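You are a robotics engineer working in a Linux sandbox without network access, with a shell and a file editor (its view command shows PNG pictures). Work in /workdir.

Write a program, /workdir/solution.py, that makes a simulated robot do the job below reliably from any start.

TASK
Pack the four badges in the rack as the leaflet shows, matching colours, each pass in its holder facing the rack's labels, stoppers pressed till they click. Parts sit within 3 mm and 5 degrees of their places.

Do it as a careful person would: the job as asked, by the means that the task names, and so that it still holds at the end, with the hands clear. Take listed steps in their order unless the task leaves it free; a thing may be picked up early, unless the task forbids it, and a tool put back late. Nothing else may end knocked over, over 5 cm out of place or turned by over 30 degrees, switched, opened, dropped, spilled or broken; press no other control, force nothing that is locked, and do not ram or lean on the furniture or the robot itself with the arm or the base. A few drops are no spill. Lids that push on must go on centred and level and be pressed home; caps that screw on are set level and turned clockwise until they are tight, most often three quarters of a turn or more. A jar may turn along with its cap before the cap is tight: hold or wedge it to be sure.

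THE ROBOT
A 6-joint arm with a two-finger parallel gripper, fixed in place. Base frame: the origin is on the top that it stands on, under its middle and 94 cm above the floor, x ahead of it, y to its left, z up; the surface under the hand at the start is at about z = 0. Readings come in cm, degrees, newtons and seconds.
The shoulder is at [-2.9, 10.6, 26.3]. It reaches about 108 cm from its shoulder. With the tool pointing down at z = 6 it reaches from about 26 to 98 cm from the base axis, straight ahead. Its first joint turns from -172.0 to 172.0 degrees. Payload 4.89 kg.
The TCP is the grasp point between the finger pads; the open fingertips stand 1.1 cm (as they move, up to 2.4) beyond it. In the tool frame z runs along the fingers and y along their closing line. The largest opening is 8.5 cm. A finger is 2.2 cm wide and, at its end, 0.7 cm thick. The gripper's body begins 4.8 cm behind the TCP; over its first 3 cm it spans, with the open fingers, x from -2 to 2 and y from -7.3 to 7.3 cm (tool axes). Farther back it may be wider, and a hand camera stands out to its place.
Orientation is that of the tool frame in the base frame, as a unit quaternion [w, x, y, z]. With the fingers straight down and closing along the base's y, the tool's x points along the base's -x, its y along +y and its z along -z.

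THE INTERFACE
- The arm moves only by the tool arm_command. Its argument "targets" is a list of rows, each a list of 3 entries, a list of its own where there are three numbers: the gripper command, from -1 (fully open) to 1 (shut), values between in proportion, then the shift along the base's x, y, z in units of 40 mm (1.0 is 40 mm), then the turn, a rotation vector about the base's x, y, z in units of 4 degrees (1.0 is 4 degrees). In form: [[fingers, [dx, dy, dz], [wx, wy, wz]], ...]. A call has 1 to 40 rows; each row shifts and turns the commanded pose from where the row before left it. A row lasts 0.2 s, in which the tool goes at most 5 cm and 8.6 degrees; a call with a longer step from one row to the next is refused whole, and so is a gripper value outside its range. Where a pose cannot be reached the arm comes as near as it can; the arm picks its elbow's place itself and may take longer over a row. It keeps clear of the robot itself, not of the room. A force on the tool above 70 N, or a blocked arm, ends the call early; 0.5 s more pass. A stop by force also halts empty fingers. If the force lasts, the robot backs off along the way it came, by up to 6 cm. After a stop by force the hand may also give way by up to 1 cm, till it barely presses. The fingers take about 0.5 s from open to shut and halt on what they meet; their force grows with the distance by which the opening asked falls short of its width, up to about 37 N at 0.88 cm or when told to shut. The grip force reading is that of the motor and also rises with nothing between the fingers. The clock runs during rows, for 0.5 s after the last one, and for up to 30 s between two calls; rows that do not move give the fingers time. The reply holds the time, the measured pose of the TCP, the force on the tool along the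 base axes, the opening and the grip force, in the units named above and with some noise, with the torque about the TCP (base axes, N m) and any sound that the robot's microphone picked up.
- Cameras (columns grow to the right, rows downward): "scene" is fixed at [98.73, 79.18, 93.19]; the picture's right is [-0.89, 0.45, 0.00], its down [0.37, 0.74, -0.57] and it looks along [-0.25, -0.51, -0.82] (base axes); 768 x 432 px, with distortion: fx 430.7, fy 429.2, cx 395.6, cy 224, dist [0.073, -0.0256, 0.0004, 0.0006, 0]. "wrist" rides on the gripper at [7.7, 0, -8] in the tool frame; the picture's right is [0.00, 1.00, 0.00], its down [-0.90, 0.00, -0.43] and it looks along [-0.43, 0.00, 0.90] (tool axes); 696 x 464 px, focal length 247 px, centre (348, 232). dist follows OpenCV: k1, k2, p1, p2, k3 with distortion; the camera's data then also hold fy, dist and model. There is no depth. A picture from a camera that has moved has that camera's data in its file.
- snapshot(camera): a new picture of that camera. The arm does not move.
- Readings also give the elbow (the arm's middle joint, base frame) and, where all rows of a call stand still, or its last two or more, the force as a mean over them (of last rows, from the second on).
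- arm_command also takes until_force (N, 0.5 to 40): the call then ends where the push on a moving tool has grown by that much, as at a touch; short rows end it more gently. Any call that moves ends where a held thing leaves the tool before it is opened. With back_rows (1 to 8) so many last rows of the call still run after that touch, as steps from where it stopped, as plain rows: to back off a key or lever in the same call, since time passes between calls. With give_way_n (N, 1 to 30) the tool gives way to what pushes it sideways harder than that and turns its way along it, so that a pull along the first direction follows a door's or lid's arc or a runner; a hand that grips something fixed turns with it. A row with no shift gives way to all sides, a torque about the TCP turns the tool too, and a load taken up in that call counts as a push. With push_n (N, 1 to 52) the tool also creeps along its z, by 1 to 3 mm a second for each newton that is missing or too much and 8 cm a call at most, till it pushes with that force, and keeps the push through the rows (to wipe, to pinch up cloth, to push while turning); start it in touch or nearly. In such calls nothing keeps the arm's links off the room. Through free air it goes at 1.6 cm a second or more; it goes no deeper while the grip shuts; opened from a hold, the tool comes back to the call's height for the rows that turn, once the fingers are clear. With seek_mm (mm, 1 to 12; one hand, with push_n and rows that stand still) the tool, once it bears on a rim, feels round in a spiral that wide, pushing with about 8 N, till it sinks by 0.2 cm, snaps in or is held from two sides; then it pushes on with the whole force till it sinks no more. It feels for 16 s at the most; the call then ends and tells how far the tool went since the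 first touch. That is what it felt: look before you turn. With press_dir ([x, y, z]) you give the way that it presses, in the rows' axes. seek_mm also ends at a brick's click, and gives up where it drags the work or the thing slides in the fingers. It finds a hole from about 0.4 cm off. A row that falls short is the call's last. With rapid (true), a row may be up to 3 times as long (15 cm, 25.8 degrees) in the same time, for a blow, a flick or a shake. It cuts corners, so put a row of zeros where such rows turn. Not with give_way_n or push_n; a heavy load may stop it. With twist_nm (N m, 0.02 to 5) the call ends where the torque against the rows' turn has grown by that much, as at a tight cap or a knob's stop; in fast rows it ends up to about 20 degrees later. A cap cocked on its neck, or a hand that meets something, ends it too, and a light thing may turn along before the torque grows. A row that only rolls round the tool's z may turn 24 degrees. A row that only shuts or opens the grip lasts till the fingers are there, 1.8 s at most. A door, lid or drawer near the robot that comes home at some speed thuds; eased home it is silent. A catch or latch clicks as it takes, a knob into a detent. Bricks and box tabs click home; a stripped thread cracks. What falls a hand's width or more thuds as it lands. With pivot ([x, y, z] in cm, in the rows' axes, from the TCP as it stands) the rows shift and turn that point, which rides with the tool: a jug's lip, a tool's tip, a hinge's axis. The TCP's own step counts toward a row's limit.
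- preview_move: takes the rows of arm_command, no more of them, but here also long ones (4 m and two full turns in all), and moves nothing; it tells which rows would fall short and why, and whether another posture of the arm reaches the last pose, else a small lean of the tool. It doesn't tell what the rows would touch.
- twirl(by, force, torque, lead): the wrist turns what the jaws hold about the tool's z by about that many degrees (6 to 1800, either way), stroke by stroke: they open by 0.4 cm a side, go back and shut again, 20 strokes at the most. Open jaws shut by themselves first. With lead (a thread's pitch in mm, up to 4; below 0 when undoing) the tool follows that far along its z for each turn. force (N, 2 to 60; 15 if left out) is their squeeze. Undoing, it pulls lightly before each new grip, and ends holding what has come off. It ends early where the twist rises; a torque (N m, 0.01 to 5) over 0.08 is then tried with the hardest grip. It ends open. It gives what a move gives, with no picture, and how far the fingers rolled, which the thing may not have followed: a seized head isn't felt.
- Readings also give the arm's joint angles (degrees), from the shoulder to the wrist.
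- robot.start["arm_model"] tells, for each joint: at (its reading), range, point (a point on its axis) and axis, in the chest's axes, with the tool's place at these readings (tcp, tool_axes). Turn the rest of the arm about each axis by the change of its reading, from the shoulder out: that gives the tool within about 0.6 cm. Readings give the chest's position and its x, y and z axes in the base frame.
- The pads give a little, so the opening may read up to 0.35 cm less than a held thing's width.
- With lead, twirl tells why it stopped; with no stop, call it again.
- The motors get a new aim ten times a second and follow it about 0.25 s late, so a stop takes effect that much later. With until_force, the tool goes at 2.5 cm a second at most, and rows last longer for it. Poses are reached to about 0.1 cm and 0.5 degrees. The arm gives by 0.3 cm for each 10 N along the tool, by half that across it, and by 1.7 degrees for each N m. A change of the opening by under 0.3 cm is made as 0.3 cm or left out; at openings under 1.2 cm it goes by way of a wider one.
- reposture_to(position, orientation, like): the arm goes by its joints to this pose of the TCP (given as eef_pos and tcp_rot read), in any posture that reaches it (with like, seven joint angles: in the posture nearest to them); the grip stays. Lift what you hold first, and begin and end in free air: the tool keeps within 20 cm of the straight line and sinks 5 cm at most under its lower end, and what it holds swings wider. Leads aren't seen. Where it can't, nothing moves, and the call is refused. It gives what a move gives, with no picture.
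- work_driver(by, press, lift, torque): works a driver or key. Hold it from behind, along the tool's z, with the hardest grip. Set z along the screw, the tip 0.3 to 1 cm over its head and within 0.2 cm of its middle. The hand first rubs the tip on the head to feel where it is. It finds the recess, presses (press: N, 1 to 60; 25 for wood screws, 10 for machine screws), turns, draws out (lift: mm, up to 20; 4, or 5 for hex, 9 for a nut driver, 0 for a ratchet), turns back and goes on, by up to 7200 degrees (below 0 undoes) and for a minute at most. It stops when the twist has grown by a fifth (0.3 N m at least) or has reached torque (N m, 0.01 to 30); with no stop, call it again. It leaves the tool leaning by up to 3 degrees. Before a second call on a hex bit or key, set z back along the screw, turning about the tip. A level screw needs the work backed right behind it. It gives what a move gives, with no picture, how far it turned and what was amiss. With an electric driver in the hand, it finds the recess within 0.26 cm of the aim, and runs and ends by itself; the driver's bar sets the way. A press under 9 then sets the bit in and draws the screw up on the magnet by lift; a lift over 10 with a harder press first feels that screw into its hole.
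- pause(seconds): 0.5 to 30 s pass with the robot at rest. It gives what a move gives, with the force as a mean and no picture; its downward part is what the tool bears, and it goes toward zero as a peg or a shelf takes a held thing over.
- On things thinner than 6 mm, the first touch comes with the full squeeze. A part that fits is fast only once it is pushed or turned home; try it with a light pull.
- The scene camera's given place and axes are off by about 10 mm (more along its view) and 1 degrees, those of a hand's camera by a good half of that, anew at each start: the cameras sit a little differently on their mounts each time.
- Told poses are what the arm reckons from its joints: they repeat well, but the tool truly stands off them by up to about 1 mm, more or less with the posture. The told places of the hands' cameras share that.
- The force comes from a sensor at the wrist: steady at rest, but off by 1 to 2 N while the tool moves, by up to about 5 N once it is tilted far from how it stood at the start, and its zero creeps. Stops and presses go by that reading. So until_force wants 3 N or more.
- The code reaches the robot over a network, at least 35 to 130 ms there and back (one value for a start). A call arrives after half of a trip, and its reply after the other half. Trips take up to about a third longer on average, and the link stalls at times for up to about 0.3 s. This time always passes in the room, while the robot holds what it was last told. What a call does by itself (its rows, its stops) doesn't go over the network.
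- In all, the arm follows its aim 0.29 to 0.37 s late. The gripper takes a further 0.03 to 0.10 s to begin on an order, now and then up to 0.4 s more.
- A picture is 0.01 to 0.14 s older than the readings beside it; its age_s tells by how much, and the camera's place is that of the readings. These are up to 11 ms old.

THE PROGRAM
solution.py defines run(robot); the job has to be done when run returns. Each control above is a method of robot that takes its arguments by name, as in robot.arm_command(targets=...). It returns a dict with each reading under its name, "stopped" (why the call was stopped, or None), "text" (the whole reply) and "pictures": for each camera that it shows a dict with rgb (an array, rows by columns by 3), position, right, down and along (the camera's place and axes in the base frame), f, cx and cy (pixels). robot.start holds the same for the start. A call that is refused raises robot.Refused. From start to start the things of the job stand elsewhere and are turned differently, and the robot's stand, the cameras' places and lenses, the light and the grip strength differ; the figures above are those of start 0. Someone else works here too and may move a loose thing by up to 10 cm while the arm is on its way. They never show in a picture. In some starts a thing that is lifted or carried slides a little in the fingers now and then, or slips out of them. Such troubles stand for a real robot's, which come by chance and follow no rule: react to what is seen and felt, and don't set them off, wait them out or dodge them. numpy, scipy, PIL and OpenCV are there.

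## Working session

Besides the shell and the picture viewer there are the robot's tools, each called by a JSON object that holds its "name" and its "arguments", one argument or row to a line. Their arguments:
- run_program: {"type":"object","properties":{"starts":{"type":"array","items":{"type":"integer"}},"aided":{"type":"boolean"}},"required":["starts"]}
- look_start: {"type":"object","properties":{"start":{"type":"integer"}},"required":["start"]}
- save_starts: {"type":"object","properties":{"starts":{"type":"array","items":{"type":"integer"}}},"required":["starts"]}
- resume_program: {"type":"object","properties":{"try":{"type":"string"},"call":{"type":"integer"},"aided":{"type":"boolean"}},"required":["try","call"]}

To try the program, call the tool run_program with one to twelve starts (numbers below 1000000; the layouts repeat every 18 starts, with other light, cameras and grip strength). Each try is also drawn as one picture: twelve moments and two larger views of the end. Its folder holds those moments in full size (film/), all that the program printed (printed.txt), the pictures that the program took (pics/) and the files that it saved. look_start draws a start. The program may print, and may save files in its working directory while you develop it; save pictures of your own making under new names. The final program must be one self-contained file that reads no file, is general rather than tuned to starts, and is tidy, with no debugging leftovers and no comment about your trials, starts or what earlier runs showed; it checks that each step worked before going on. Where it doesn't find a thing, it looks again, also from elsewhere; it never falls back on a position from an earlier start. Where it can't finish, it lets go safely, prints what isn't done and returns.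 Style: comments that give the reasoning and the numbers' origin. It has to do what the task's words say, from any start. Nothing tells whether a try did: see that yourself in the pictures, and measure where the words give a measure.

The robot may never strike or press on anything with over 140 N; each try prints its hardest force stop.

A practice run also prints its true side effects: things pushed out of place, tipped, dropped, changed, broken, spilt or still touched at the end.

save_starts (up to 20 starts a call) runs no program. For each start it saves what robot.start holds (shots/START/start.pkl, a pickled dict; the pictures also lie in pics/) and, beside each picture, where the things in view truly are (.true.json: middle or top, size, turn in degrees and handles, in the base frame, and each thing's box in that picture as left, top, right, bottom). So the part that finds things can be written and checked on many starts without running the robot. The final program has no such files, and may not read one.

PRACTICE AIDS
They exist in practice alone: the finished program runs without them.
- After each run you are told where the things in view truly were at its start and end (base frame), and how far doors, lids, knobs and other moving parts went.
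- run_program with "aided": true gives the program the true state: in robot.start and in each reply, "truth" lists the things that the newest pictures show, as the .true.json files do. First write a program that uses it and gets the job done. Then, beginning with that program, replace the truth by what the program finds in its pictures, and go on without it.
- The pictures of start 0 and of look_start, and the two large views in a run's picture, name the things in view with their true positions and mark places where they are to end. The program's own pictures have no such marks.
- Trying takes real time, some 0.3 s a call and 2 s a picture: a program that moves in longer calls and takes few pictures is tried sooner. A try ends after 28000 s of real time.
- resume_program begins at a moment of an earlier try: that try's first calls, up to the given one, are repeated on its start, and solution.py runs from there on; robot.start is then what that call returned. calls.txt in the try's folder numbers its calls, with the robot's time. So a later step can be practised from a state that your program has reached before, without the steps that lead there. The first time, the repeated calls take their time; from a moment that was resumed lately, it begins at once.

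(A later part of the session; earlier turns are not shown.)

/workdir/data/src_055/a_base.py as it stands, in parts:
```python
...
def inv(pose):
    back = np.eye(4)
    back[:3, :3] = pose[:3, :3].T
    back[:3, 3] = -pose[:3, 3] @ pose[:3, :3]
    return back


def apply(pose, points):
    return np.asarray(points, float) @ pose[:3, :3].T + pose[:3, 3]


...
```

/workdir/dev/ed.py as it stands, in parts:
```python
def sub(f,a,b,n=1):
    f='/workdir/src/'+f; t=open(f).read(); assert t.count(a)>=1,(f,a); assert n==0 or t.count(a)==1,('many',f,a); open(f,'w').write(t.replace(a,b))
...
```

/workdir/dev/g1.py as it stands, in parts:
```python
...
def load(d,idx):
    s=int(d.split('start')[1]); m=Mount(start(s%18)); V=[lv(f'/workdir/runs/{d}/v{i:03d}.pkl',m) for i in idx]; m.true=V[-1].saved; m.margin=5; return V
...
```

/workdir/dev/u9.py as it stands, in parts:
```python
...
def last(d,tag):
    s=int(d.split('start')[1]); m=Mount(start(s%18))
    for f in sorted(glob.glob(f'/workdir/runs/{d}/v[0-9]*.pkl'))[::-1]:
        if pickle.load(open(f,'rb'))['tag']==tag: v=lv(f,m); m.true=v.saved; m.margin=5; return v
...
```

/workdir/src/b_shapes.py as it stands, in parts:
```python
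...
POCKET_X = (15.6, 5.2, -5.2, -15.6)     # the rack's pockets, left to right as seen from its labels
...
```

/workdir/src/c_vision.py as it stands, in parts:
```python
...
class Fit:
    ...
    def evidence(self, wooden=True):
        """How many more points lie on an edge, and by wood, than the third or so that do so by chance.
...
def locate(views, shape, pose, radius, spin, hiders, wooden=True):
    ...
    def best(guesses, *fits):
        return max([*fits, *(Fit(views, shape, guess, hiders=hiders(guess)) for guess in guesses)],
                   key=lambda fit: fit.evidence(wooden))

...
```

```bash
cd /workdir/dev && python - <<'E'
from ed import *
sub('c_vision.py','key=lambda fit: fit.evidence(wooden))','key=lambda fit: fit.evidence(wooden) * (0.5 + fit.support))')
E
cd ..; python dev/lg.py 055_start158 | cut -c1-200 | head -40; python dev/lg.py 055_start144 | cut -c1-200 | grep -v "^sleeve\|^hues\|^stud\|^stopper"
```

```text
# 055_start158

labels [.13,1.47] [[.72,-1.38,-1.08],[.24,-.29,-1.75],[-.4,.42,-.93],[-.52,-.72,-1.09]]
low calibration [67.17,39.03,-44.99] .86 [8.02,.08,-8.56]
studied sleeve [86.49,8.35,134.22] .78 2
sleeve (5.3,3.8) (None,0) p0 L.0 S.81 t[-.03,.02,0]-0.2 g[-.1,.1,0]-0.1 c[-.08,-.01,0]0.0 S.81... p[-.16,.01,0]0.0
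sleeve (5.3,-3.8) (None,0) p1 L.0 S.9 t[-.06,-.01,0]-0.1 g[-.06,-.01,0]-0.1 c[-.12,.02,.04]0.0 S.81... p[-.07,0,0]0.1
sleeve (-5.3,3.8) (None,0) p2 L.0 S.88 t[-.03,.01,0]-0.3 g[-.03,.02,0]-0.1 c[.02,.02,.04]-0.1 S.81... p[-.09,-.07,0]0.1
sleeve (-5.3,-3.8) (None,0) p3 L.0 S.91 t[-.08,-.01,0]-0.2 g[-.08,.02,0]-0.1
! hand 227.9 26.0 [-.08,.03,-.6] tilt 0 [14.2,25.9] w 2.08 c[-.08,.03,-.6]0.0 S.75... p[-.09,-.02,0]0.0
studied bundle [31.65,53.86,98.13] .87 2
hues [[.01,.09,-1.21],[.53,-.37,-.87],[-.34,-.19,-.99],[-.23,.41,-.91]] ('black','orange','green','blue') votes [-5.5,-5.4,-5.46,-5.34]
bundle (-4.8,4.2) ('orange',180) p0 L.0 S.91 t[.05,.1,0]-0.1 g[.05,.14,0]-0.1 c[.1,.12,0]0.0 S.85... p[.38,.08,0]-0.1
bundle (-4.8,-4.2) ('black',180) p1 L.0 S.97 t[.04,.07,0]-0.1 g[.06,.18,0]-0.2 c[.07,.14,.03]0.2 S.76... p[-.12,-.04,0]-1.1
bundle (4.8,4.2) ('blue',180) p2 L.0 S.98 t[.03,.05,0]-0.1 g[.05,.16,0]0.0 c[.08,.14,.03]-0.1 S.76... p[.31,.01,0]-0.1
bundle (4.8,-4.2) ('green',180) p3 L.0 S.96 t[.04,.11,0]0.0 g[.04,.11,0]-0.1 c[.07,.16,0]0.0 S.68... p[.11,.04,0]0.0
studied pass [49.03,33.31,120.56] .89 2
hues [[-.69,.63,-1.06],[-.79,-.56,-1.3],[.74,-1.7,-1.21],[.13,-.1,-1.58]] ('blue','green','orange','black') votes [-4.78,-4.75,-4.8,-4.77]
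pass (-3.8,3.0) ('green',180) p3 L.0 S.77 t[.03,.12,.02]-0.4T2 g[.07,0,.02]-0.3 c[.1,-.01,-.05]0.1 S.61............ p[.11,-.01,.02]1.1
pass (3.8,3.0) ('black',180) p1 L.0 S.86 t[.13,-.07,.02]-0.2T2 g[.1,.04,.02]-0.2
! lost [44.49,35.05,18.26] [('staff pass',[43.8,35.9,5.3],62)]
! tracked 6 .81 [43.77,35.89,5.43] z [-.47,.75,.47] y [-.86,-.5,-.05] t[.11,-.02,-.07]-0.6T62
! tracked 10 .8 [43.8,35.92,5.38] z [-.47,.74,.48] y [-.86,-.51,-.05] t[.06,.01,-.05]-1.3T62
! tracked 0 0 [0,0,0] z [-.47,.74,.48] t[.06,.01,-.05]-1.3T62
! setback a part slipped out of the fingers
! truth [('staff pass',[43.8,35.9,5.3],62)]
stray pass askew 0 p1 L.0 g[-.02,-.04,-.13]0.0T62 c[-.03,.02,-.07]0.3 S.77............ p[-.13,-.01,.02]0.2
pass (-3.8,-3.0) ('blue',180) p2 L.0 S.92 t[.12,-.1,.02]-0.4T2 g[.08,.04,.02]-0.5 c[.12,-.05,-.04]-0.5 S.75............ p[.15,.03,.02]-0.1
pass (3.8,-3.0) ('orange',180) p0 L.0 S.9 t[.03,-.14,.02]-0.4T2 g[.08,-.03,.02]-0.5 c[.11,.01,-.02]0.2 S.81............ p[.14,.03,.02]-1.0
stopper [64.96,26.48,131.48] p0 L.0 S.86 t[-.06,0,.05]0.6 g[-.12,-.04,.05]-0.4 c[-.12,.06,-.02]0.3 S.88.. p![-.17,-.05,.05]0.1
stopper [71.43,18.79,174.43] p1 L.0 S1.0 t[-.04,.1,.05]-0.1 g[-.04,.08,.05]-0.4 c[0,-.03,.01]0.2 S.59.. p![-.09,-.01,.05]0.1
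stopper [74.1,.3,141.73] p2 L.0 S.91 t[-.11,.03,.05]0.0 g[-.11,.03,.05]0.2 c[-.04,.02,.03]0.0 S.68.. p![-.15,-.07,.05]-0.1
fetch stopper [102.02,20.06,168.83] to [67.17,22.02,-56.17] [3.2,.69,-150.0] L35.0 S.98 t[-.14,.01,.05]0.2 g[-.75,-2.5,.05]42.1.
stopper [64.62,21.4,165.34] p3 L.0 S1.0 t[-.09,.02,.05]-0.6 g[-.09,.04,.05]-0.5 c[-.09,-.02,-.02]0.5 S.69.. p![-.08,-.05,.05]-0.1
# 055_start144

labels [.13,1.55] [[.74,-1.38,-1.18],[.21,-.32,-1.89],[-.48,.47,-1.02],[-.61,-.71,-1.18]]
low calibration [80.09,29.94,-90.06] .86 [7.71,.26,-7.18]
! hand 190.5 26.0 [.05,.06,-.38] tilt 0 [14.5,26.1] w 2.08 c[.05,.06,-.38]-0.3 S.83... p[.06,0,0]0.0
bundle (-4.8,4.2) ('orange',180) p0 L.0 S.87 t[-.12,.01,0]0.4 g[-.11,.15,0]0.5 c[-.09,.15,0]0.0 S.82... p[.16,.14,0]0.0
bundle (4.8,4.2) ('blue',180) p2 L.0 S.95 t[-.1,-.01,0]0.5 g[-.09,.12,0]0.4 c[-.07,.13,.02]-0.2 S.81... p[-.06,.11,0]0.0
bundle (-4.8,-4.2) ('black',180) p1 L.0 S.93 t[-.05,.02,0]0.4 g[-.04,.19,0]0.2 c[-.08,.17,.04]0.0 S.65... p[-.06,.13,0]0.0
bundle (4.8,-4.2) ('green',180) p3 L20.0 S.97 t[-.14,.02,0]0.6 g[-.12,.16,0]0.5 c[-.13,.15,-.05]0.2 S.67... p[-.29,.09,0]-0.9
pass (-3.8,3.0) ('green',180) p3 L.0 S.66 t[-.01,.14,.02]0.1T2 g[-.01,-.04,.02]0.0 c[-.1,.01,-.02]0.2 S.71............ p[.02,.07,.02]0.1
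pass (-3.8,-3.0) ('blue',180) p2 L.0 S.92 t[-.01,-.13,.02]0.1T2 g[-.02,-.08,.02]-0.1
! lost [71.21,40.88,16.91] []
! setback a part slipped out of the fingers
! truth []
pass (-3.8,-3.0) ('blue',180) p2 L.0 S.91 t[-.02,.03,.02]0.0 g[-.02,-.08,.02]0.0 c[.01,-.03,-.04]0.1 S.73............ p[.02,.1,.02]-0.9
pass (3.8,3.0) ('black',180) p1 L.0 S.89 t[-.02,-.11,.02]-0.2T2 g[-.02,.02,.02]0.0 c[.04,.03,-.03]0.0 S.61............ p[-.07,.03,.02]0.1
pass (3.8,-3.0) ('orange',180) p0 L.0 S.92 t[0,-.15,.02]-0.1T2 g[-.01,.02,.02]0.1 c[-.06,.05,-.01]0.2 S.69............ p[-.16,.05,.02]0.1
```

```bash
cd /workdir/dev && cat > r14.py <<'E'
from g1 import *
def series(d,names):
    F=sorted(glob.glob(f'/workdir/runs/{d}/v[0-9]*.pkl')); O=[pickle.load(open(f,'rb')) for f in F]; rack=O[-1]['state']['rack']; last={}
    for i,o in enumerate(O):
        for t in o['truth'] or []:
            if any(n in t['name'] for n in names):
                c=apply(inv(rack),t['centre']); k=np.argmin(abs(np.array(POCKET_X)-c[0])); e=(c-(POCKET_X[k],0,0))
                if abs(e[:2]).max()<.8 and c[2]<8 and (t['name'] not in last or abs(last[t['name']]-e).max()>.01): last[t['name']]=e; print(i,o['tag'],t['name'],k,e.round(2),t['tilt'],t['yaw'])
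if __name__=='__main__': series(sys.argv[1],sys.argv[2:])
E
python r14.py 055_start158 black staff; grep -n "^look" ../runs/055_start158/log.txt | tail -24 | cut -c1-60 | paste - - -
```

```text
39 placed bundle black lanyard bundle 1 [-0.14 -0.04  6.7 ] 0 134.0
70 placed pass staff pass 1 [-0.14 -0.04  6.2 ] 0 135.0
86 placed stopper black lanyard bundle 1 [-0.21  0.03  6.7 ] 0 135.0
86 placed stopper staff pass 1 [-0.21  0.03  6.2 ] 0 135.0
729:look 75 hover [49.65, 38.19, 15.02]	738:look 76 gripped pass [49.7, 38.08, 10.19]	744:look 77 over pocket [78.23, 28.04, 27.12]
794:look 78 placed pass [78.19, 27.99, 20.33]	801:look 79 hover [64.94, 26.47, 7.07]	810:look 80 gripped stopper [64.95, 26.5, 3.2]
816:look 81 over pocket [78.14, 27.98, 27.99]	830:look 82 placed stopper [78.11, 28.02, 19.22]	837:look 83 hover [71.38, 18.77, 7.1]
846:look 84 gripped stopper [71.45, 18.69, 3.23]	852:look 85 over pocket [70.84, 35.41, 27.97]	866:look 86 placed stopper [70.82, 35.43, 19.25]
873:look 87 hover [74.11, 0.31, 7.11]	882:look 88 gripped stopper [74.15, 0.2, 3.25]	888:look 89 over pocket [63.45, 42.72, 28.06]
902:look 90 placed stopper [63.43, 42.7, 19.29]	911:look 91 hover [98.74, 19.94, 7.29]	920:look 92 gripped stopper [98.87, 19.85, 3.38]
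934:look 93 gripped stopper [69.06, 17.38, 24.85]	941:look 94 hover [64.6, 21.37, 7.07]	950:look 95 gripped stopper [64.63, 21.36, 3.16]
956:look 96 over pocket [56.02, 49.93, 27.93]	970:look 97 placed stopper [56.07, 50.03, 19.2]	976:look 98 end [67.81, 37.09, 32.48]
```

```bash
cd /workdir/dev && cat > r15.py <<'E'
from g1 import *
def final(d):
    F=sorted(glob.glob(f'/workdir/runs/{d}/v[0-9]*.pkl')); O=[pickle.load(open(f,'rb')) for f in F]
    if min(O[-1]['state']['packed'])<4: return None
    rack=O[-1]['state']['rack']; P={}
    for o in O:
        for t in o['truth'] or []:
            kind=[k for k in ('stand','rack','stopper','sleeve','bundle','pass','') if k in t['name']][0]
            c=apply(inv(rack),t['centre']); k=np.argmin(abs(np.array(POCKET_X)-c[0])); e=(c-(POCKET_X[k],0,0))
            if abs(e[:2]).max()<1.2 and c[2]<14: P[kind,k]=e[:2]
    S=np.array([P[s,k] for k in range(4) for s in('sleeve','stopper')]); X=np.repeat(POCKET_X,2)
    ref=lambda k:np.array([S[:,0].mean(),np.polyval(np.polyfit(X,S[:,1],1),POCKET_X[k])])
    return np.array([[P[s,k]-ref(k) for k in range(4)] for s in('bundle','pass')])
if __name__=='__main__':
    A=[]
    for r in sys.argv[1:]:
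        for d in sorted(glob.glob(f'/workdir/runs/{r}*')):
            d=d.split('/')[-1]
            try: E=final(d)
            except Exception as e: print(d,repr(e)); continue
            if E is None: continue
            A.append(E); n=np.linalg.norm(E,axis=2)
            if n.max()>.22: i=np.unravel_index(n.argmax(),n.shape); print(d,i[0],i[1],E[i].round(2),n.max().round(2))
    A=np.array(A); print(len(A),'mean',A.mean((0,2)).round(3).tolist(),'sd',A.std((0,2)).round(3).tolist())
E
python r15.py 040 044 052 055
```

```text
040_start105 1 2 [0.15 0.2 ] 0.25
044_start109 0 3 [-0.35  0.03] 0.35
044_start116 1 1 [0.2 0.2] 0.28
052_start120 0 1 [-0.2  0.1] 0.22
052_start126 0 0 [0.05 0.22] 0.23
055_start143 1 3 [-0.35  0.09] 0.36
055_start158 0 1 [-0.32  0.  ] 0.32
36 mean [[-0.032, 0.041], [-0.024, 0.044]] sd [[0.091, 0.066], [0.101, 0.073]]
```

```bash
cd /workdir; ls; wc -l src/*.py; ls runs | tail -30
```

```text
build.py
data
dev
pics
runs
shots
solution.py
src
start0
v
   143 src/a_base.py
   150 src/b_shapes.py
   444 src/c_vision.py
   163 src/d_reach.py
   140 src/dd_fallen.py
   135 src/e_arm.py
   484 src/f_kit.py
   680 src/g_pack.py
  2339 total
052_start123
052_start124
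052_start125
052_start126
052_start127
052_start128
052_start129
052_start130
052_start131
053_start132
053_start133
053_start134
053_start135
053_start136
053_start137
053_start138
053_start148
054_start128
055_start142
055_start143
055_start144
055_start146
055_start149
055_start151
055_start153
055_start157
055_start158
055_start163
055_start165
055_start166
```

```bash
cd /workdir; cat src/g_pack.py
```

```text
# -------------------------------------------------------------------------------- packing

CARRY = 26.5                            # a part's top over its pocket: a sleeve then clears the sleeves in the rack
LAST_RESORT = -0.25                     # a clearance that uses up what the arm's model has in hand
# Where to try, in cm along and across the pocket, as long as a part lands on a rim.
FEEL = [(0, 0), (0, 0), (0.3, 0), (-0.3, 0), (0, 0.2), (0, -0.2), (0.6, 0), (-0.6, 0), (1.0, 0), (-1.0, 0)]


class Packer:
    def __init__(self, robot):
        self.arm = Arm(robot)
        self.kit = Kit(self.arm)
        self.grasp = None               # the tool's pose in the frame of the thing that it holds
        self.origin = None              # where that thing was taken from, and by which hold

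    def pocket(self, k, turned):
        return self.kit.rack @ shift(POCKET_X[k]) @ turn(z=turned)

    def plan(self, kind, pose, name, pockets, most, aside=0):
        """(grasp, pocket, turn) with the least lean that serves both to take a part and to put it in."""
        room, hold = self.kit.room(name), kind.hold
        heights = (1.2 if kind is SLEEVE else RIM + hold.depth - hold.top, CARRY - hold.top)
        for pair in itertools.batched((shift(aside) @ grasp for grasp in grasps(hold, most)), 2):
            options = []
            for grasp in pair:
                way_in = [above(pose @ grasp, z) for z in (0, 2, 4)] + [raised(pose @ grasp, max(hold.top + 2, 6))]
                if room.admits(way_in, hold.opening):
                    roll = inverse(pose @ grasp)[5]
                    for k, turned in itertools.product(pockets, (0,) if kind in MARKS else (0, 180)):
                        tools = [self.pocket(k, turned) @ shift(z=z) @ grasp for z in heights]
                        if self.kit.room(name, k).admits(tools, hold.opening):
                            # The far pockets come first, since the arm would have to lean over the near ones.
                            way = abs(self.arm.joints[5] - roll) + abs(roll - inverse(tools[0])[5])
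                            options.append((-reach_of(tools[0]) // 3, way, (grasp, k, turned)))
            if options:
                return min(options, key=lambda option: option[:2])[2]
        return None

    def hover(self, pose, grasp, hold):
        """Brings the open hand just over a grasp and takes a picture there."""
        _TAG[0] = 'hover'  #DBG
        self.arm.grip(hold.opening)
        self.arm.travel(above(pose @ grasp, hold.depth + 3), self.kit.room())
        return self.arm.look()

    def take(self, pose, grasp, hold, slack, askew=False):
        """Goes down on a thing and grips it; gives it up again if the width isn't right.

        A thing that lies askew to the pads shows its width only once it is lifted enough to tip into line.
        """
        arm, tool = self.arm, pose @ grasp
        # Across a sleeve's width the jaws have only 0.1 cm to spare, so they feel their way over it.
        for _ in range(9 if hold.opening - hold.width < 0.5 else 1):
            arm.straight(above(tool, hold.depth + 2.5))
            torque = arm.reply["ft_torque"]
            if arrived := arm.straight(tool, step=0.3, until_force=5) or gap(arm.pose, tool)[0] < 0.2:
                break
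            # The twist tells which finger has landed; the hand shifts that way.
            side = np.sign(np.cross(UP, np.subtract(arm.reply["ft_torque"], torque)) @ tool[:3, 1])
            log('! landed', side, arm.pose[2, 3] - tool[2, 3], np.subtract(arm.reply["ft_torque"], torque))  #DBG
            tool = tool @ shift(y=0.08 * side)
        if arrived:
            arm.grip(0)
        # The pads line the thing up between them; in their plane it stays as it stood.
        move, spin = step_between(np.eye(4), inv(tool) @ arm.pose)
        if arrived and askew:
            arm.rise(4, step=0.5)
        if not arrived or abs(arm.opening - hold.width) > min(slack, hold.width * 0.6):
            felt = f"the grip read {arm.opening} cm" if arrived else arm.reply["stopped"]
            self.let_go(hold)
            raise Lost(felt)
        self.grasp, arm.held = grasp @ shift(move[0], 0, move[2]) @ turn(y=spin[1]), arm.opening
        self.origin = pose, hold

    def lift(self, kind):
        arm = self.arm
        _TAG[0] = 'gripped ' + kind.name; self.arm.look(); _HELD[:] = kind.name, self.grasp, kind.size[2]; tcheck('gripped', kind.name, self.arm.pose @ inv(self.grasp), kind.size[2])  #DBG
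        arm.load = apply(inv(self.grasp), filled([kind.body], 2.5))
        if not arm.rise(max(kind.size[2] + 2, 6), step=1.5):
            raise Trouble(f"stopped while lifting: {arm.reply['stopped']}")

    def let_go(self, hold):
        _HELD[:] = []  #DBG
        self.arm.grip(hold.opening if hold.width > 1 else 1.6)
        self.arm.straight(above(self.arm.aim, hold.depth + 3))

    def bring(self, kind, k, turned):
        """Carries the held part over its pocket, and sees that the rack is still there."""
        def go_over():
            arm.travel(self.pocket(k, turned) @ shift(z=CARRY - height) @ self.grasp, kit.room())

        arm, kit = self.arm, self.kit
        half_x, half_y, height = kind.size
        moved = np.inf
        for _ in range(4):
            go_over()
            _TAG[0] = 'over pocket'  #DBG
            view, pose = arm.look(), arm.pose @ inv(self.grasp)
            tcheck('carried', kind.name, pose, height)  #DBG
            if kind is SLEEVE and (slid := slid_sleeve(view, pose)) is not None:
                log('! slid in hand', *step_between(pose, slid)); tcheck('carried', kind.name, slid, height)  #DBG
                pose, self.grasp = slid, inv(slid) @ arm.pose
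                go_over()
            held = [(pose, [block(0, 0, half_x, half_y + 0.2, -0.5, height)])]
            seen = kit.rack if moved < 1 else confirm([view], LABELLED_RACK, kit.rack, kit.rack_hiders(held))
            if seen is not None:
                kit.rack = seen
                return self.pocket(k, turned)
            moved = kit.study_rack()
        raise Trouble("the rack does not stay in its place")

    def put(self, place, x, y, z, step=0.5, force=6):
        """Moves the held part's foot to a spot in the place's frame, or to a touch; returns the height it got to."""
        self.arm.straight(place @ shift(x, y, z) @ self.grasp, step, until_force=force)
        log('   foot', (x, y, z), apply(inv(place) @ self.arm.pose @ inv(self.grasp), (0, 0, 0)))  #DBG
        return self.foot()

    def enter(self, place, y, rim, depth, firm=4):
        """Lowers the held part past a rim, feeling round if it lands on it; returns the x that worked."""
        for attempt, (dx, dy) in enumerate(FEEL):
            if self.put(place, dx, y + dy, rim + 2.0) > rim + 2.5:
                raise Trouble("something is in the way over the pocket")
            foot = self.put(place, dx, y + dy, rim - depth, 0.15, force=4)
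            if rim - depth + 0.15 <= foot < rim - 0.15:     # in the rim's chamfer, which will centre it
                foot = self.put(place, dx, y + dy, rim - depth - 0.3, 0.15, force=firm)
            if foot < rim - depth + 0.15:
                return dx
            self.arm.rise(1.2)
            if attempt == 0:
                self.gauge(place, rim)
        raise Trouble("the part would not go in")

    def gauge(self, place, rim):
        """Sets the held part down on the rim's front wall, to feel how far it has slid in the fingers."""
        self.put(place, 0, 0.9, rim + 2.0)
        foot = self.put(place, 0, 0.9, rim - 0.4, 0.15, force=4)
        log('! gauge', foot - rim)  #DBG
        if foot > rim + 0.1:
            self.grasp = raised(self.grasp, foot - rim)
        self.arm.rise(1.0)

    def insert_sleeve(self, place):
        x = self.enter(place, 0, 4.0, 1.0, firm=15)
        if not 0.5 < self.put(place, x / 2, 0, 0, 0.2, force=12) < 2.5:
            raise Trouble("the sleeve did not come down on its pocket's floor")

    def insert_bundle(self, place):
        # The gripped plate lies 0.1 behind the bundle's middle.
        x = self.enter(place, -0.1, RIM, 1.0)
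        foot = RIM + 0.25 + BUNDLE.hold.depth - BUNDLE.hold.top
        if self.put(place, x, -0.1, foot, 0.4, force=5) > foot + 0.3:
            raise Trouble("the bundle stuck in its sleeve")

    def insert_pass(self, place):
        """The holder's slot is 0.18 wide and the holder has 0.25 of play, so the slot can't be aimed
        at.  The pass goes down in front of the holder's plate, backs up to it and follows it in."""
        self.enter(place, 0.45, RIM, 2.0)
        for x in (0, 0.25, -0.25, 0.5, -0.5, 0.8, -0.8):
            self.put(place, x, 0.3, 10.6)
            self.put(place, x, -0.18, 10.6, 0.2)
            if self.put(place, x, -0.18, 8.6, 0.12, force=3.5) < 8.8:
                break
            self.put(place, x, -0.18, 10.6)
        else:
            raise Trouble("the pass did not find its holder's slot")
        foot = RIM + 0.25 + PASS.hold.depth - PASS.hold.top
        self.put(place, x, 0.05, 8.3, 0.2, force=3.5)
        if self.put(place, x, 0.05, foot, 0.25, force=3.5) > foot + 0.3:
            raise Trouble("the pass stuck in its holder")
        # The holder may have landed 0.35 off the middle.  The pass, with 0.14 of play in it, shoves it back.
        for x in (0.2, -0.2, 0.14, -0.14, 0):
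            self.put(place, x, 0.05, foot, 0.1, force=3.5)

    def insert_stopper(self, place):
        """Returns whether it clicked; that takes about 20 N."""
        self.enter(place, 0, RIM, 0.35, firm=10)
        self.arm.rise(-3.0, 0.12, until_force=28)
        return bool(self.arm.reply.get("heard"))

    def press(self, opening, height, force):
        """Lowers the empty fingertips to a height, or until they press with a force; returns how low they got."""
        def tips():
            return apply(arm.pose, [(x, 0, finger_tip(opening)) for x in (-1.1, 1.1)])[:, 2].min()

        arm = self.arm
        arm.grip(opening)
        start = arm.aim
        arm.rise(height - tips(), 0.25, until_force=force)
        reached = tips()
        log('   pressed', reached, arm.reply.get('heard'))  #DBG
        arm.straight(start)
        return reached

    def foot(self):
        """The height of the held part's foot, or of where it would be."""
        return (self.arm.pose @ inv(self.grasp))[2, 3]

    def insert(self, kind, k, turned):
        """Gets the held part into its place at pocket k; returns whether something clicked."""
        method = (self.insert_sleeve, self.insert_bundle, self.insert_pass, self.insert_stopper)[STEPS.index(kind)]
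        for tries_left in (2, 1, 0):
            place = self.bring(kind, k, turned)
            try:
                return method(place)
            except Lost:
                # From so low a part can only have fallen into its place.
                if self.foot() > {SLEEVE: 3.5, PASS: 9.0}.get(kind, RIM - 0.2):
                    raise
                return False
            except Trouble as trouble:
                log('! insert', trouble)  #DBG
                self.arm.rise(CARRY - kind.size[2] - self.foot(), step=1)
                if not tries_left:
                    raise
                self.kit.study_rack()

    def install(self, kind, k, turned):
        """Puts the held part in at pocket k, lets go of it, and feels that it has gone all the way down."""
        clicked = self.insert(kind, k, turned)
        self.let_go(kind.hold)
        # Half open, the fingertips bear on a sleeve's walls; shut, they fit between them.
        opening, top, force = {SLEEVE: (1.2, RIM, 12), STOPPER: (0, RIM + 1.1, 30)}.get(kind, (0, RIM, 6))
        for tries_left in () if clicked else (1, 0):
            reached = self.press(opening, top - 0.3 - force / 30, force)
            if kind not in MARKS and reached < top - 0.45:
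                raise Lost(f"the {kind.name} was not felt in its place")
            if reached < top + 0.3:
                break
            if not tries_left:
                raise Stuck(f"a {kind.name} stands too high in its place")
        self.kit.packed[k] += 1
        _TAG[0] = 'placed ' + kind.name; self.arm.look(); tcheck(f'placed {bool(clicked)}', kind.name, self.pocket(k, turned) @ shift(z={SLEEVE: 1.2, BUNDLE: 1.5, PASS: 1.9, STOPPER: 12.2}[kind]), kind.size[2])  #DBG

    def pack_from(self, kind):
        """Takes one more part from its stand to the rack."""
        kit, stand = self.kit, self.kit.stands[kind]
        if not stand.studied:
            kit.study(kind)
        open_pockets = [k for k in range(4) if kit.packed[k] == STEPS.index(kind)]

        def plan(slot, most):
            pockets = [k for k in open_pockets if stand.parts[slot][0] in (None, kit.labels[k])]
            # A pass that has fallen into the stand may lean on this one, so it is then gripped by its outer half.
            outward = -np.sign((inv(stand.part(slot)) @ stand.pose)[0, 3]) * (kind is PASS and bool(kit.strays))
            return self.plan(kind, stand.part(slot), (kind, slot), pockets, most, 1.4 * outward)

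        slots = sorted(stand.parts, key=lambda slot: reach_of(stand.part(slot)))
        slot, chosen = next(((slot, found) for slot in slots if (found := plan(slot, 30))), (None, None))
        if not chosen:
            if len(slots) < 4 and any(self.pull_nearer(stand, lambda: all(plan(slot, most) for slot in slots[::-1]))
                                      for most in (20, 30)):
                return
            slot, chosen = next(((slot, found) for slot in slots if (found := plan(slot, 55))), (None, None))
        if not chosen:
            raise Trouble(f"no {kind.name} is within reach")
        grasp, k, turned = chosen
        log('== take', kind.name, slot, stand.parts[slot], 'pocket', k, 'lean', np.degrees(np.arccos(-grasp[2, 2])))  #DBG
        pose = self.approach(stand, inv(stand.pose) @ stand.part(slot), grasp, kind.hold)
        with self.minding(Stray(kind, stand.parts.pop(slot)[0])):
            self.take(pose, grasp, kind.hold, 0.12)
            self.lift(kind)
            self.install(kind, k, turned)

    @contextlib.contextmanager
    def minding(self, stray):
        """If the work on a part fails, sets it down again unless it has fallen, and looks where it is."""
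        try:
            yield
        except Trouble:
            self.put_back()
            self.look_for(stray)
            raise

    def put_back(self):
        """Sets down what the hand holds where it came from."""
        with contextlib.suppress(Lost):
            if self.arm.held:
                log('! put back')  #DBG
                pose, hold = self.origin
                self.arm.travel(raised(pose @ self.grasp, 8), self.kit.room())
                self.arm.straight(raised(pose @ self.grasp, -0.4), step=0.3, until_force=4)
                self.let_go(hold)

    def look_for(self, stray):
        """Finds a part that the hand has just lost or set down."""
< truncated lines 288-409 >
... drag', kind.name, length, bearing, 'lean', np.degrees(np.arccos(-tool[2, 2])))  #DBG
                    with self.minding(stray):
                        arm.grip(0)
                        arm.travel(raised(tool, 5), kit.room())
                        arm.straight(raised(tool, -0.8), step=0.2, until_force=4)
                        if gap(arm.pose, tool)[0] > 0.6:
                            raise Trouble(f"the fingertips did not come down on the {kind.name}")
                        arm.follow([], rest=4, push_n=8, press_dir=[0, 0, -1])
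                        arm.straight(strokes[-1] @ arm.aim, step=0.3, push_n=8, press_dir=[0, 0, -1])
                    stray.pose = strokes[-1] @ pose
                    self.look_for(stray)
                    return True
        return False

    def set_down(self, berth):
        """Lowers the held part to a touch; if it lands on a gap's wall, it tries to either side."""
        arm = self.arm
        arm.travel(raised(berth @ self.grasp, 5), self.kit.room())
        for aside in (0, 0.4, -0.4, 0.8, -0.8):
            tool = berth @ shift(y=aside) @ self.grasp
            arm.straight(raised(tool, 3))
            arm.straight(raised(tool, -0.4), step=0.3, until_force=4)
            log('! set down', aside, arm.pose[2, 3] - tool[2, 3])  #DBG
            if arm.pose[2, 3] < tool[2, 3] + 1:
                return
            arm.rise(1)

    def approach(self, stand, where, grasp, hold):
        """Hovers over a pose in a stand's frame and sees that the stand is still there; returns that pose."""
        view = self.hover(stand.pose @ where, grasp, hold)
        seen = confirm([view], stand.kind.stand, stand.pose, self.kit.stand_hiders(stand))
        if seen is not None:
            stand.pose = seen
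        elif self.kit.study(stand.kind) > 1:
            raise Trouble(f"the stand of the {stand.kind.name}s has been moved")
        else:
            self.hover(stand.pose @ where, grasp, hold)
        if hold is stand.kind.hold: tcheck('to take', stand.kind.name, stand.pose @ where, stand.kind.size[2])  #DBG
        return stand.pose @ where

    def pull_nearer(self, stand, good):
        """Slides a stand the shortest free way to where good() holds.  Returns whether it did."""
        start = stand.pose
        inward = np.degrees(np.arctan2(*(SHOULDER - start[:3, 3])[1::-1]))
        moves = itertools.product(range(2, 19, 2), range(-60, 61, 20), range(-75, 76, 15))
        for length, bearing, spin in sorted(moves, key=lambda m: m[0] + abs(m[1]) / 60 + abs(m[2]) / 8):
            goal = shift(*apply(turn(z=inward + bearing), (length, 0, 0))) @ start @ turn(z=spin)
            if self.slides_freely(stand, goal):
                stand.pose = goal
                fine = good()
                stand.pose = start
                if fine and self.slide(stand, goal):
                    stand.home = start if stand.home is None else stand.home
                    return True
        return False

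    def slides_freely(self, stand, goal):
        kind = stand.kind
        room = self.kit.room(kind, *((kind, slot) for slot in stand.parts))
        rim = filled([block(0, 0, *kind.base, 1.5, 1.5)], 1.5)
        gaps = [room.distance(apply(between(stand.pose, goal, t), rim)).min() for t in np.linspace(0, 1, 9)]
        footing = apply(goal, corners_of(*block(0, 0, 7, 6, 0, 0)))
        return min(gaps) > min(1.0, gaps[0] - 0.1) and self.kit.on_table(footing)

    def slide(self, stand, goal):
        """Slides a stand by an empty slot's wall.  Returns False if there is no such grip."""
        kind, start = stand.kind, stand.pose
        rooms = []
        for stand.pose in (goal, between(start, goal, 0.5), start):
            rooms.insert(0, (stand.pose, self.kit.room(kind)))
        spots = [shift(x + along, y + np.sign(y) * kind.handle_offset)
                 for along in (0, -1, 1, -2, 2) for x, y in kind.slots if (x, y) not in stand.parts]
        grips = [spot @ grasp for grasp in grasps(kind.handle, 50) for spot in spots]
        for spare, grasp in itertools.product((0.3, LAST_RESORT), grips):
            if (all(room.admits([pose @ grasp, raised(pose @ grasp, 4.5)], kind.handle.opening, spare)
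                    for pose, room in rooms) and abs(inverse(start @ grasp)[5] - inverse(goal @ grasp)[5]) < 120):
                break
        else:
            return False
        log('== slide', kind.name, xyy(inv(start) @ goal), grasp[:2, 3], 'lean', np.degrees(np.arccos(-grasp[2, 2])))  #DBG
        self.take(self.approach(stand, np.eye(4), grasp, kind.handle), grasp, kind.handle, 0.3)
        rows = 1 + int(max(np.divide(gap(stand.pose, goal), (0.5, 2))))
        way = [between(stand.pose, goal, (k + 1) / rows) @ self.grasp for k in range(rows)]
        try:
            self.arm.follow(way, until_force=12)
        finally:
            reached = self.arm.pose @ inv(self.grasp)
            stand.pose = flat(*reached[:2, 3], yaw_of(reached))
            log('! slid', xyy(inv(goal) @ reached), self.arm.reply['stopped'] and 'stopped')  #DBG
            self.arm.grip(kind.handle.opening)
            self.let_go(kind.handle)
        return True

    def pack_stopper(self):
        """Takes one more stopper to the rack; the farthest pocket, which is the hardest to serve, has first pick."""
        kit = self.kit
        if not kit.stoppers:
            kit.seek_stoppers()
        pockets = sorted((k for k in range(4) if kit.packed[k] == 3), key=lambda k: -reach_of(self.pocket(k, 0)))
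        plans = ((n, self.plan(STOPPER, pose, (STOPPER, n), [k], most))
                 for k in pockets for most in (0, 10, 20, 35) for n, pose in enumerate(kit.stoppers))
        n, chosen = next((plan for plan in plans if plan[1]), (0, None))
        if not chosen:
            return self.fetch_stopper(n, pockets[0])
        grasp, k, turned = chosen
        log('== take stopper', xyy(kit.stoppers[n]), 'pocket', k, 'lean', np.degrees(np.arccos(-grasp[2, 2])))  #DBG
        with self.at_stopper(n, grasp, STOPPER.hold) as pose:
            self.take(pose, grasp, STOPPER.hold, 0.12)
        with self.minding(Stray(STOPPER, None)):
            self.lift(STOPPER)
            self.install(STOPPER, k, turned)

    @contextlib.contextmanager
    def at_stopper(self, n, grasp, hold):
        """Hovers over a stopper and gives its exact pose; if the work on it fails, looks where it went."""
        kit = self.kit
        view = self.hover(kit.stoppers[n], grasp, hold)
        pose = kit.stoppers.pop(n)
        fit = locate([view], STOPPER_HEAD, pose, 1.5, 10, lambda _: kit.hiders(), wooden=False)
        log('stopper check', xyy(inv(pose) @ fit.pose), fit.support)  #DBG
        try:
            if fit.support < FOUND:
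                raise Trouble("a stopper is not where it was")
            tcheck('to take', 'stopper', fit.pose, 1.7)  #DBG
            yield fit.pose
        except Trouble:
            kit.refind_stopper(pose, 14)
            raise

    def roomiest(self, n, options, spare):
        """Of (cost, grasp, hold) for a stopper, the (grasp, hold) that best keeps the arm clear; or None."""
        pose, room, merits = self.kit.stoppers[n], self.kit.room((STOPPER, n)), []
        for cost, grasp, hold in options:
            if room.admits([pose @ grasp, raised(pose @ grasp, 6)], hold.opening, spare):
                merits.append((min(room.clearance(inverse(pose @ grasp), hold.opening), 0.75) - cost, (grasp, hold)))
        log('roomiest', len(merits), max([m[0] for m in merits], default=0))  #DBG
        return max(merits, key=lambda merit: merit[0], default=(0, None))[1]

    def drag_stopper(self, n):
        """Draws a stopper that no grip reaches nearer, with the shut fingertips pressing on its near end."""
        arm, kit, pose = self.arm, self.kit, self.kit.stoppers[n]
        end = min((shift(x, 0, STOPPER.hold.top) for x in (-3.9, 3.9)), key=lambda end: reach_of(pose @ end))
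        inward = (SHOULDER - apply(pose @ end, (0, 0, 0))) * (1, 1, 0)
        outward = np.degrees(np.arctan2(-inward[1], -inward[0])) - yaw_of(pose)
        hold = Hold(STOPPER.hold.top, 0, 0, 0)
        # The hand leans away from the robot, so the lower finger's outer edge is what touches.
        touches = [(abs(skew) / 400, end @ turn(z=outward + skew) @ turn(y=-lean) @ turn(z=90 * side) @ DOWN
                    @ shift(0, -0.7 * side, -finger_tip(0)), hold)
                   for skew in range(-30, 31, 10) for lean in range(20, 56, 5) for side in (-1, 1)]
        grasp, _ = self.roomiest(n, touches, LAST_RESORT) or (None, None)
        stroke = shift(*inward * 2 / np.linalg.norm(inward))    # the fingertips slide too: it follows by 0.4 cm
        if grasp is None or not kit.room((STOPPER, n)).admits([stroke @ pose @ grasp], 0, LAST_RESORT):
            raise Trouble("a stopper lies out of reach")
        log('== drag stopper', xyy(pose), 'lean', np.degrees(np.arccos(-grasp[2, 2])))  #DBG
        with self.at_stopper(n, grasp, hold) as pose:
            arm.straight(raised(pose @ grasp, 1))
            if not arm.straight(raised(pose @ grasp, -0.5), step=0.1, until_force=4):
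                arm.straight(stroke @ arm.aim, step=0.3, until_force=15)
            arm.rise(4)
        kit.refind_stopper(pose, 10)

    def fetch_stopper(self, n, k):
        """Takes a stopper that lies far off or hemmed in by any grip, and lays it where pocket k can be served."""
        kit, pose, room = self.kit, self.kit.stoppers[n], self.kit.room((STOPPER, n))
        # Farther off its middle than 2 cm, a skew grip would squeeze it out of the fingers.
        chosen = self.roomiest(n, (
            (abs(skew) / 400 + abs(x) / 40 + (1 + grasp[2, 2]) / 3, shift(x) @ turn(z=skew) @ grasp,
             STOPPER.hold._replace(opening=4.0 + abs(skew) / 13))
            for x in (0, -2, 2) for skew in range(-30, 31, 15) for grasp in grasps(STOPPER.hold, 55)), 0.05)
        if not chosen:
            return self.drag_stopper(n)
        grasp, hold = chosen
        for goal in kit.free_places(pose, 6, 4, (STOPPER, n)):
            if (room.admits([goal @ grasp, raised(goal @ grasp, 6)], hold.opening, 0.5)
                    and room.admits([raised(goal, z) @ next(grasps(STOPPER.hold, 0)) for z in (1.5, 12)], 8.5, 1.5)
                    and self.plan(STOPPER, goal, (STOPPER, n), [k], 35)):
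                break
        else:
            raise Trouble("there is no free place to lay a stopper")
        log('== fetch stopper', xyy(pose), 'to', xyy(goal), xyy(grasp), 'lean', np.degrees(np.arccos(-grasp[2, 2])))  #DBG
        with self.at_stopper(n, grasp, hold) as pose:
            self.take(pose, grasp, hold, 1.2)
        with self.minding(Stray(STOPPER, None)):
            self.lift(STOPPER)
            self.arm.travel(raised(goal @ self.grasp, 5), kit.room())
            self.put(goal, 0, 0, -0.2, 0.3, force=4)
            self.let_go(hold)
        kit.refind_stopper(goal, 8)

    def restore(self, stand):
        """Slides an emptied stand back to where it was pulled from."""
        if not self.slide(stand, stand.home):
            print(f"Not done: the stand of the {stand.kind.name}s could not be put back.")
        elif gap(stand.pose, stand.home)[0] > 2:
            raise Trouble("a stand stopped short of its place")
        stand.home = None

    def advance(self):
        kit, kind = self.kit, STEPS[min(self.kit.packed)]
        if not kit.explored:
            return kit.explore()
        away = [stand for stand in kit.stands.values() if stand.home is not None and not stand.parts]
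        if self.arm.blocked:            # only the leaflet is tall enough for that: it may have been moved
            self.arm.blocked = False
            kit.find_leaflet(kit.survey())
        if any(stray.fresh and self.pack_stray(stray) for stray in list(kit.strays)):
            return
        if kit.strays and not (kit.stoppers if kind is STOPPER else kit.stands[kind].parts):
            # With its neighbours gone, a part may be easier to see and to grip.
            stray = min(kit.strays, key=lambda stray: stray.searches)
            stray.searches += 1
            if stray.searches > 2:
                raise Stuck(f"a {kind.name} has fallen where it can't be found or gripped")
            kit.track_down(stray, stray.spot)
        elif away:
            self.restore(away[0])
        elif kind is STOPPER:
            self.pack_stopper()
        else:
            self.pack_from(kind)

    def pack(self):
        effort = collections.Counter()  # spent on each part: a setback counts three times as much as a step
        while min(self.kit.packed) < 4:
            effort[sum(self.kit.packed)] += 1
            try:
                self.advance()
            except Trouble as trouble:
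                _HELD[:] = []; log('! setback', trouble); _TAG[0] = 'setback'; self.arm.look(); log('! truth', [(t['name'][:12], t['centre'], t['tilt']) for t in _TRUTH[0] or [] if t['tilt'] > 4])  #DBG
                if self.arm.held:
                    raise
                effort[sum(self.kit.packed)] += 2
                print("Setback:", trouble)
            if max(effort.values()) > 18:
                raise Stuck("too many tries at one part")

    def withdraw(self):
        """Sets down what the hand still holds where it came from, and takes the hand clear."""
        arm = self.arm
        with contextlib.suppress(Trouble):
            self.put_back()
        with contextlib.suppress(Trouble):
            high = perch(arm.pose, 30)
            if high is not None:
                arm.travel(forward(high)[0], self.kit.room())

    def report(self):
        for k, done in enumerate(self.kit.packed):
            if done < 4:
                print(f"Not done: badge {k + 1} of 4 lacks its", ", ".join(kind.name for kind in STEPS[done:]))
        for kind, stand in self.kit.stands.items():
            if stand.home is not None:
                print(f"Not done: the stand of the {kind.name}s has not been put back.")
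        if min(self.kit.packed) == 4:
            print("All four badges are packed.")


def run(robot):
    packer = Packer(robot)
    _P[0] = packer  #DBG
    try:
        packer.pack()
    except (Trouble, Stuck) as trouble:
        log('TROUBLE', trouble)  #DBG
        _TAG[0] = 'trouble'; packer.arm.look(); log('! truth', [(t['name'][:12], t['centre'], t['tilt']) for t in _TRUTH[0] or [] if t['tilt'] > 4])  #DBG
        print("Stopped:", trouble)
    except Exception as error:          # whatever went wrong, the hand still has to let go safely
        import traceback; log('TROUBLE', traceback.format_exc())  #DBG
        print("Stopped by an unforeseen error:", repr(error))
    packer.withdraw()
    packer.report()
    _TAG[0] = 'end'; packer.kit.rack is None or packer.kit.look_at(packer.kit.rack[:3, 3], yaw_of(packer.kit.rack) - 90, 12, 42, span=32 * packer.kit.rack[:3, 0]); log('cpu', time.process_time())  #DBG
```

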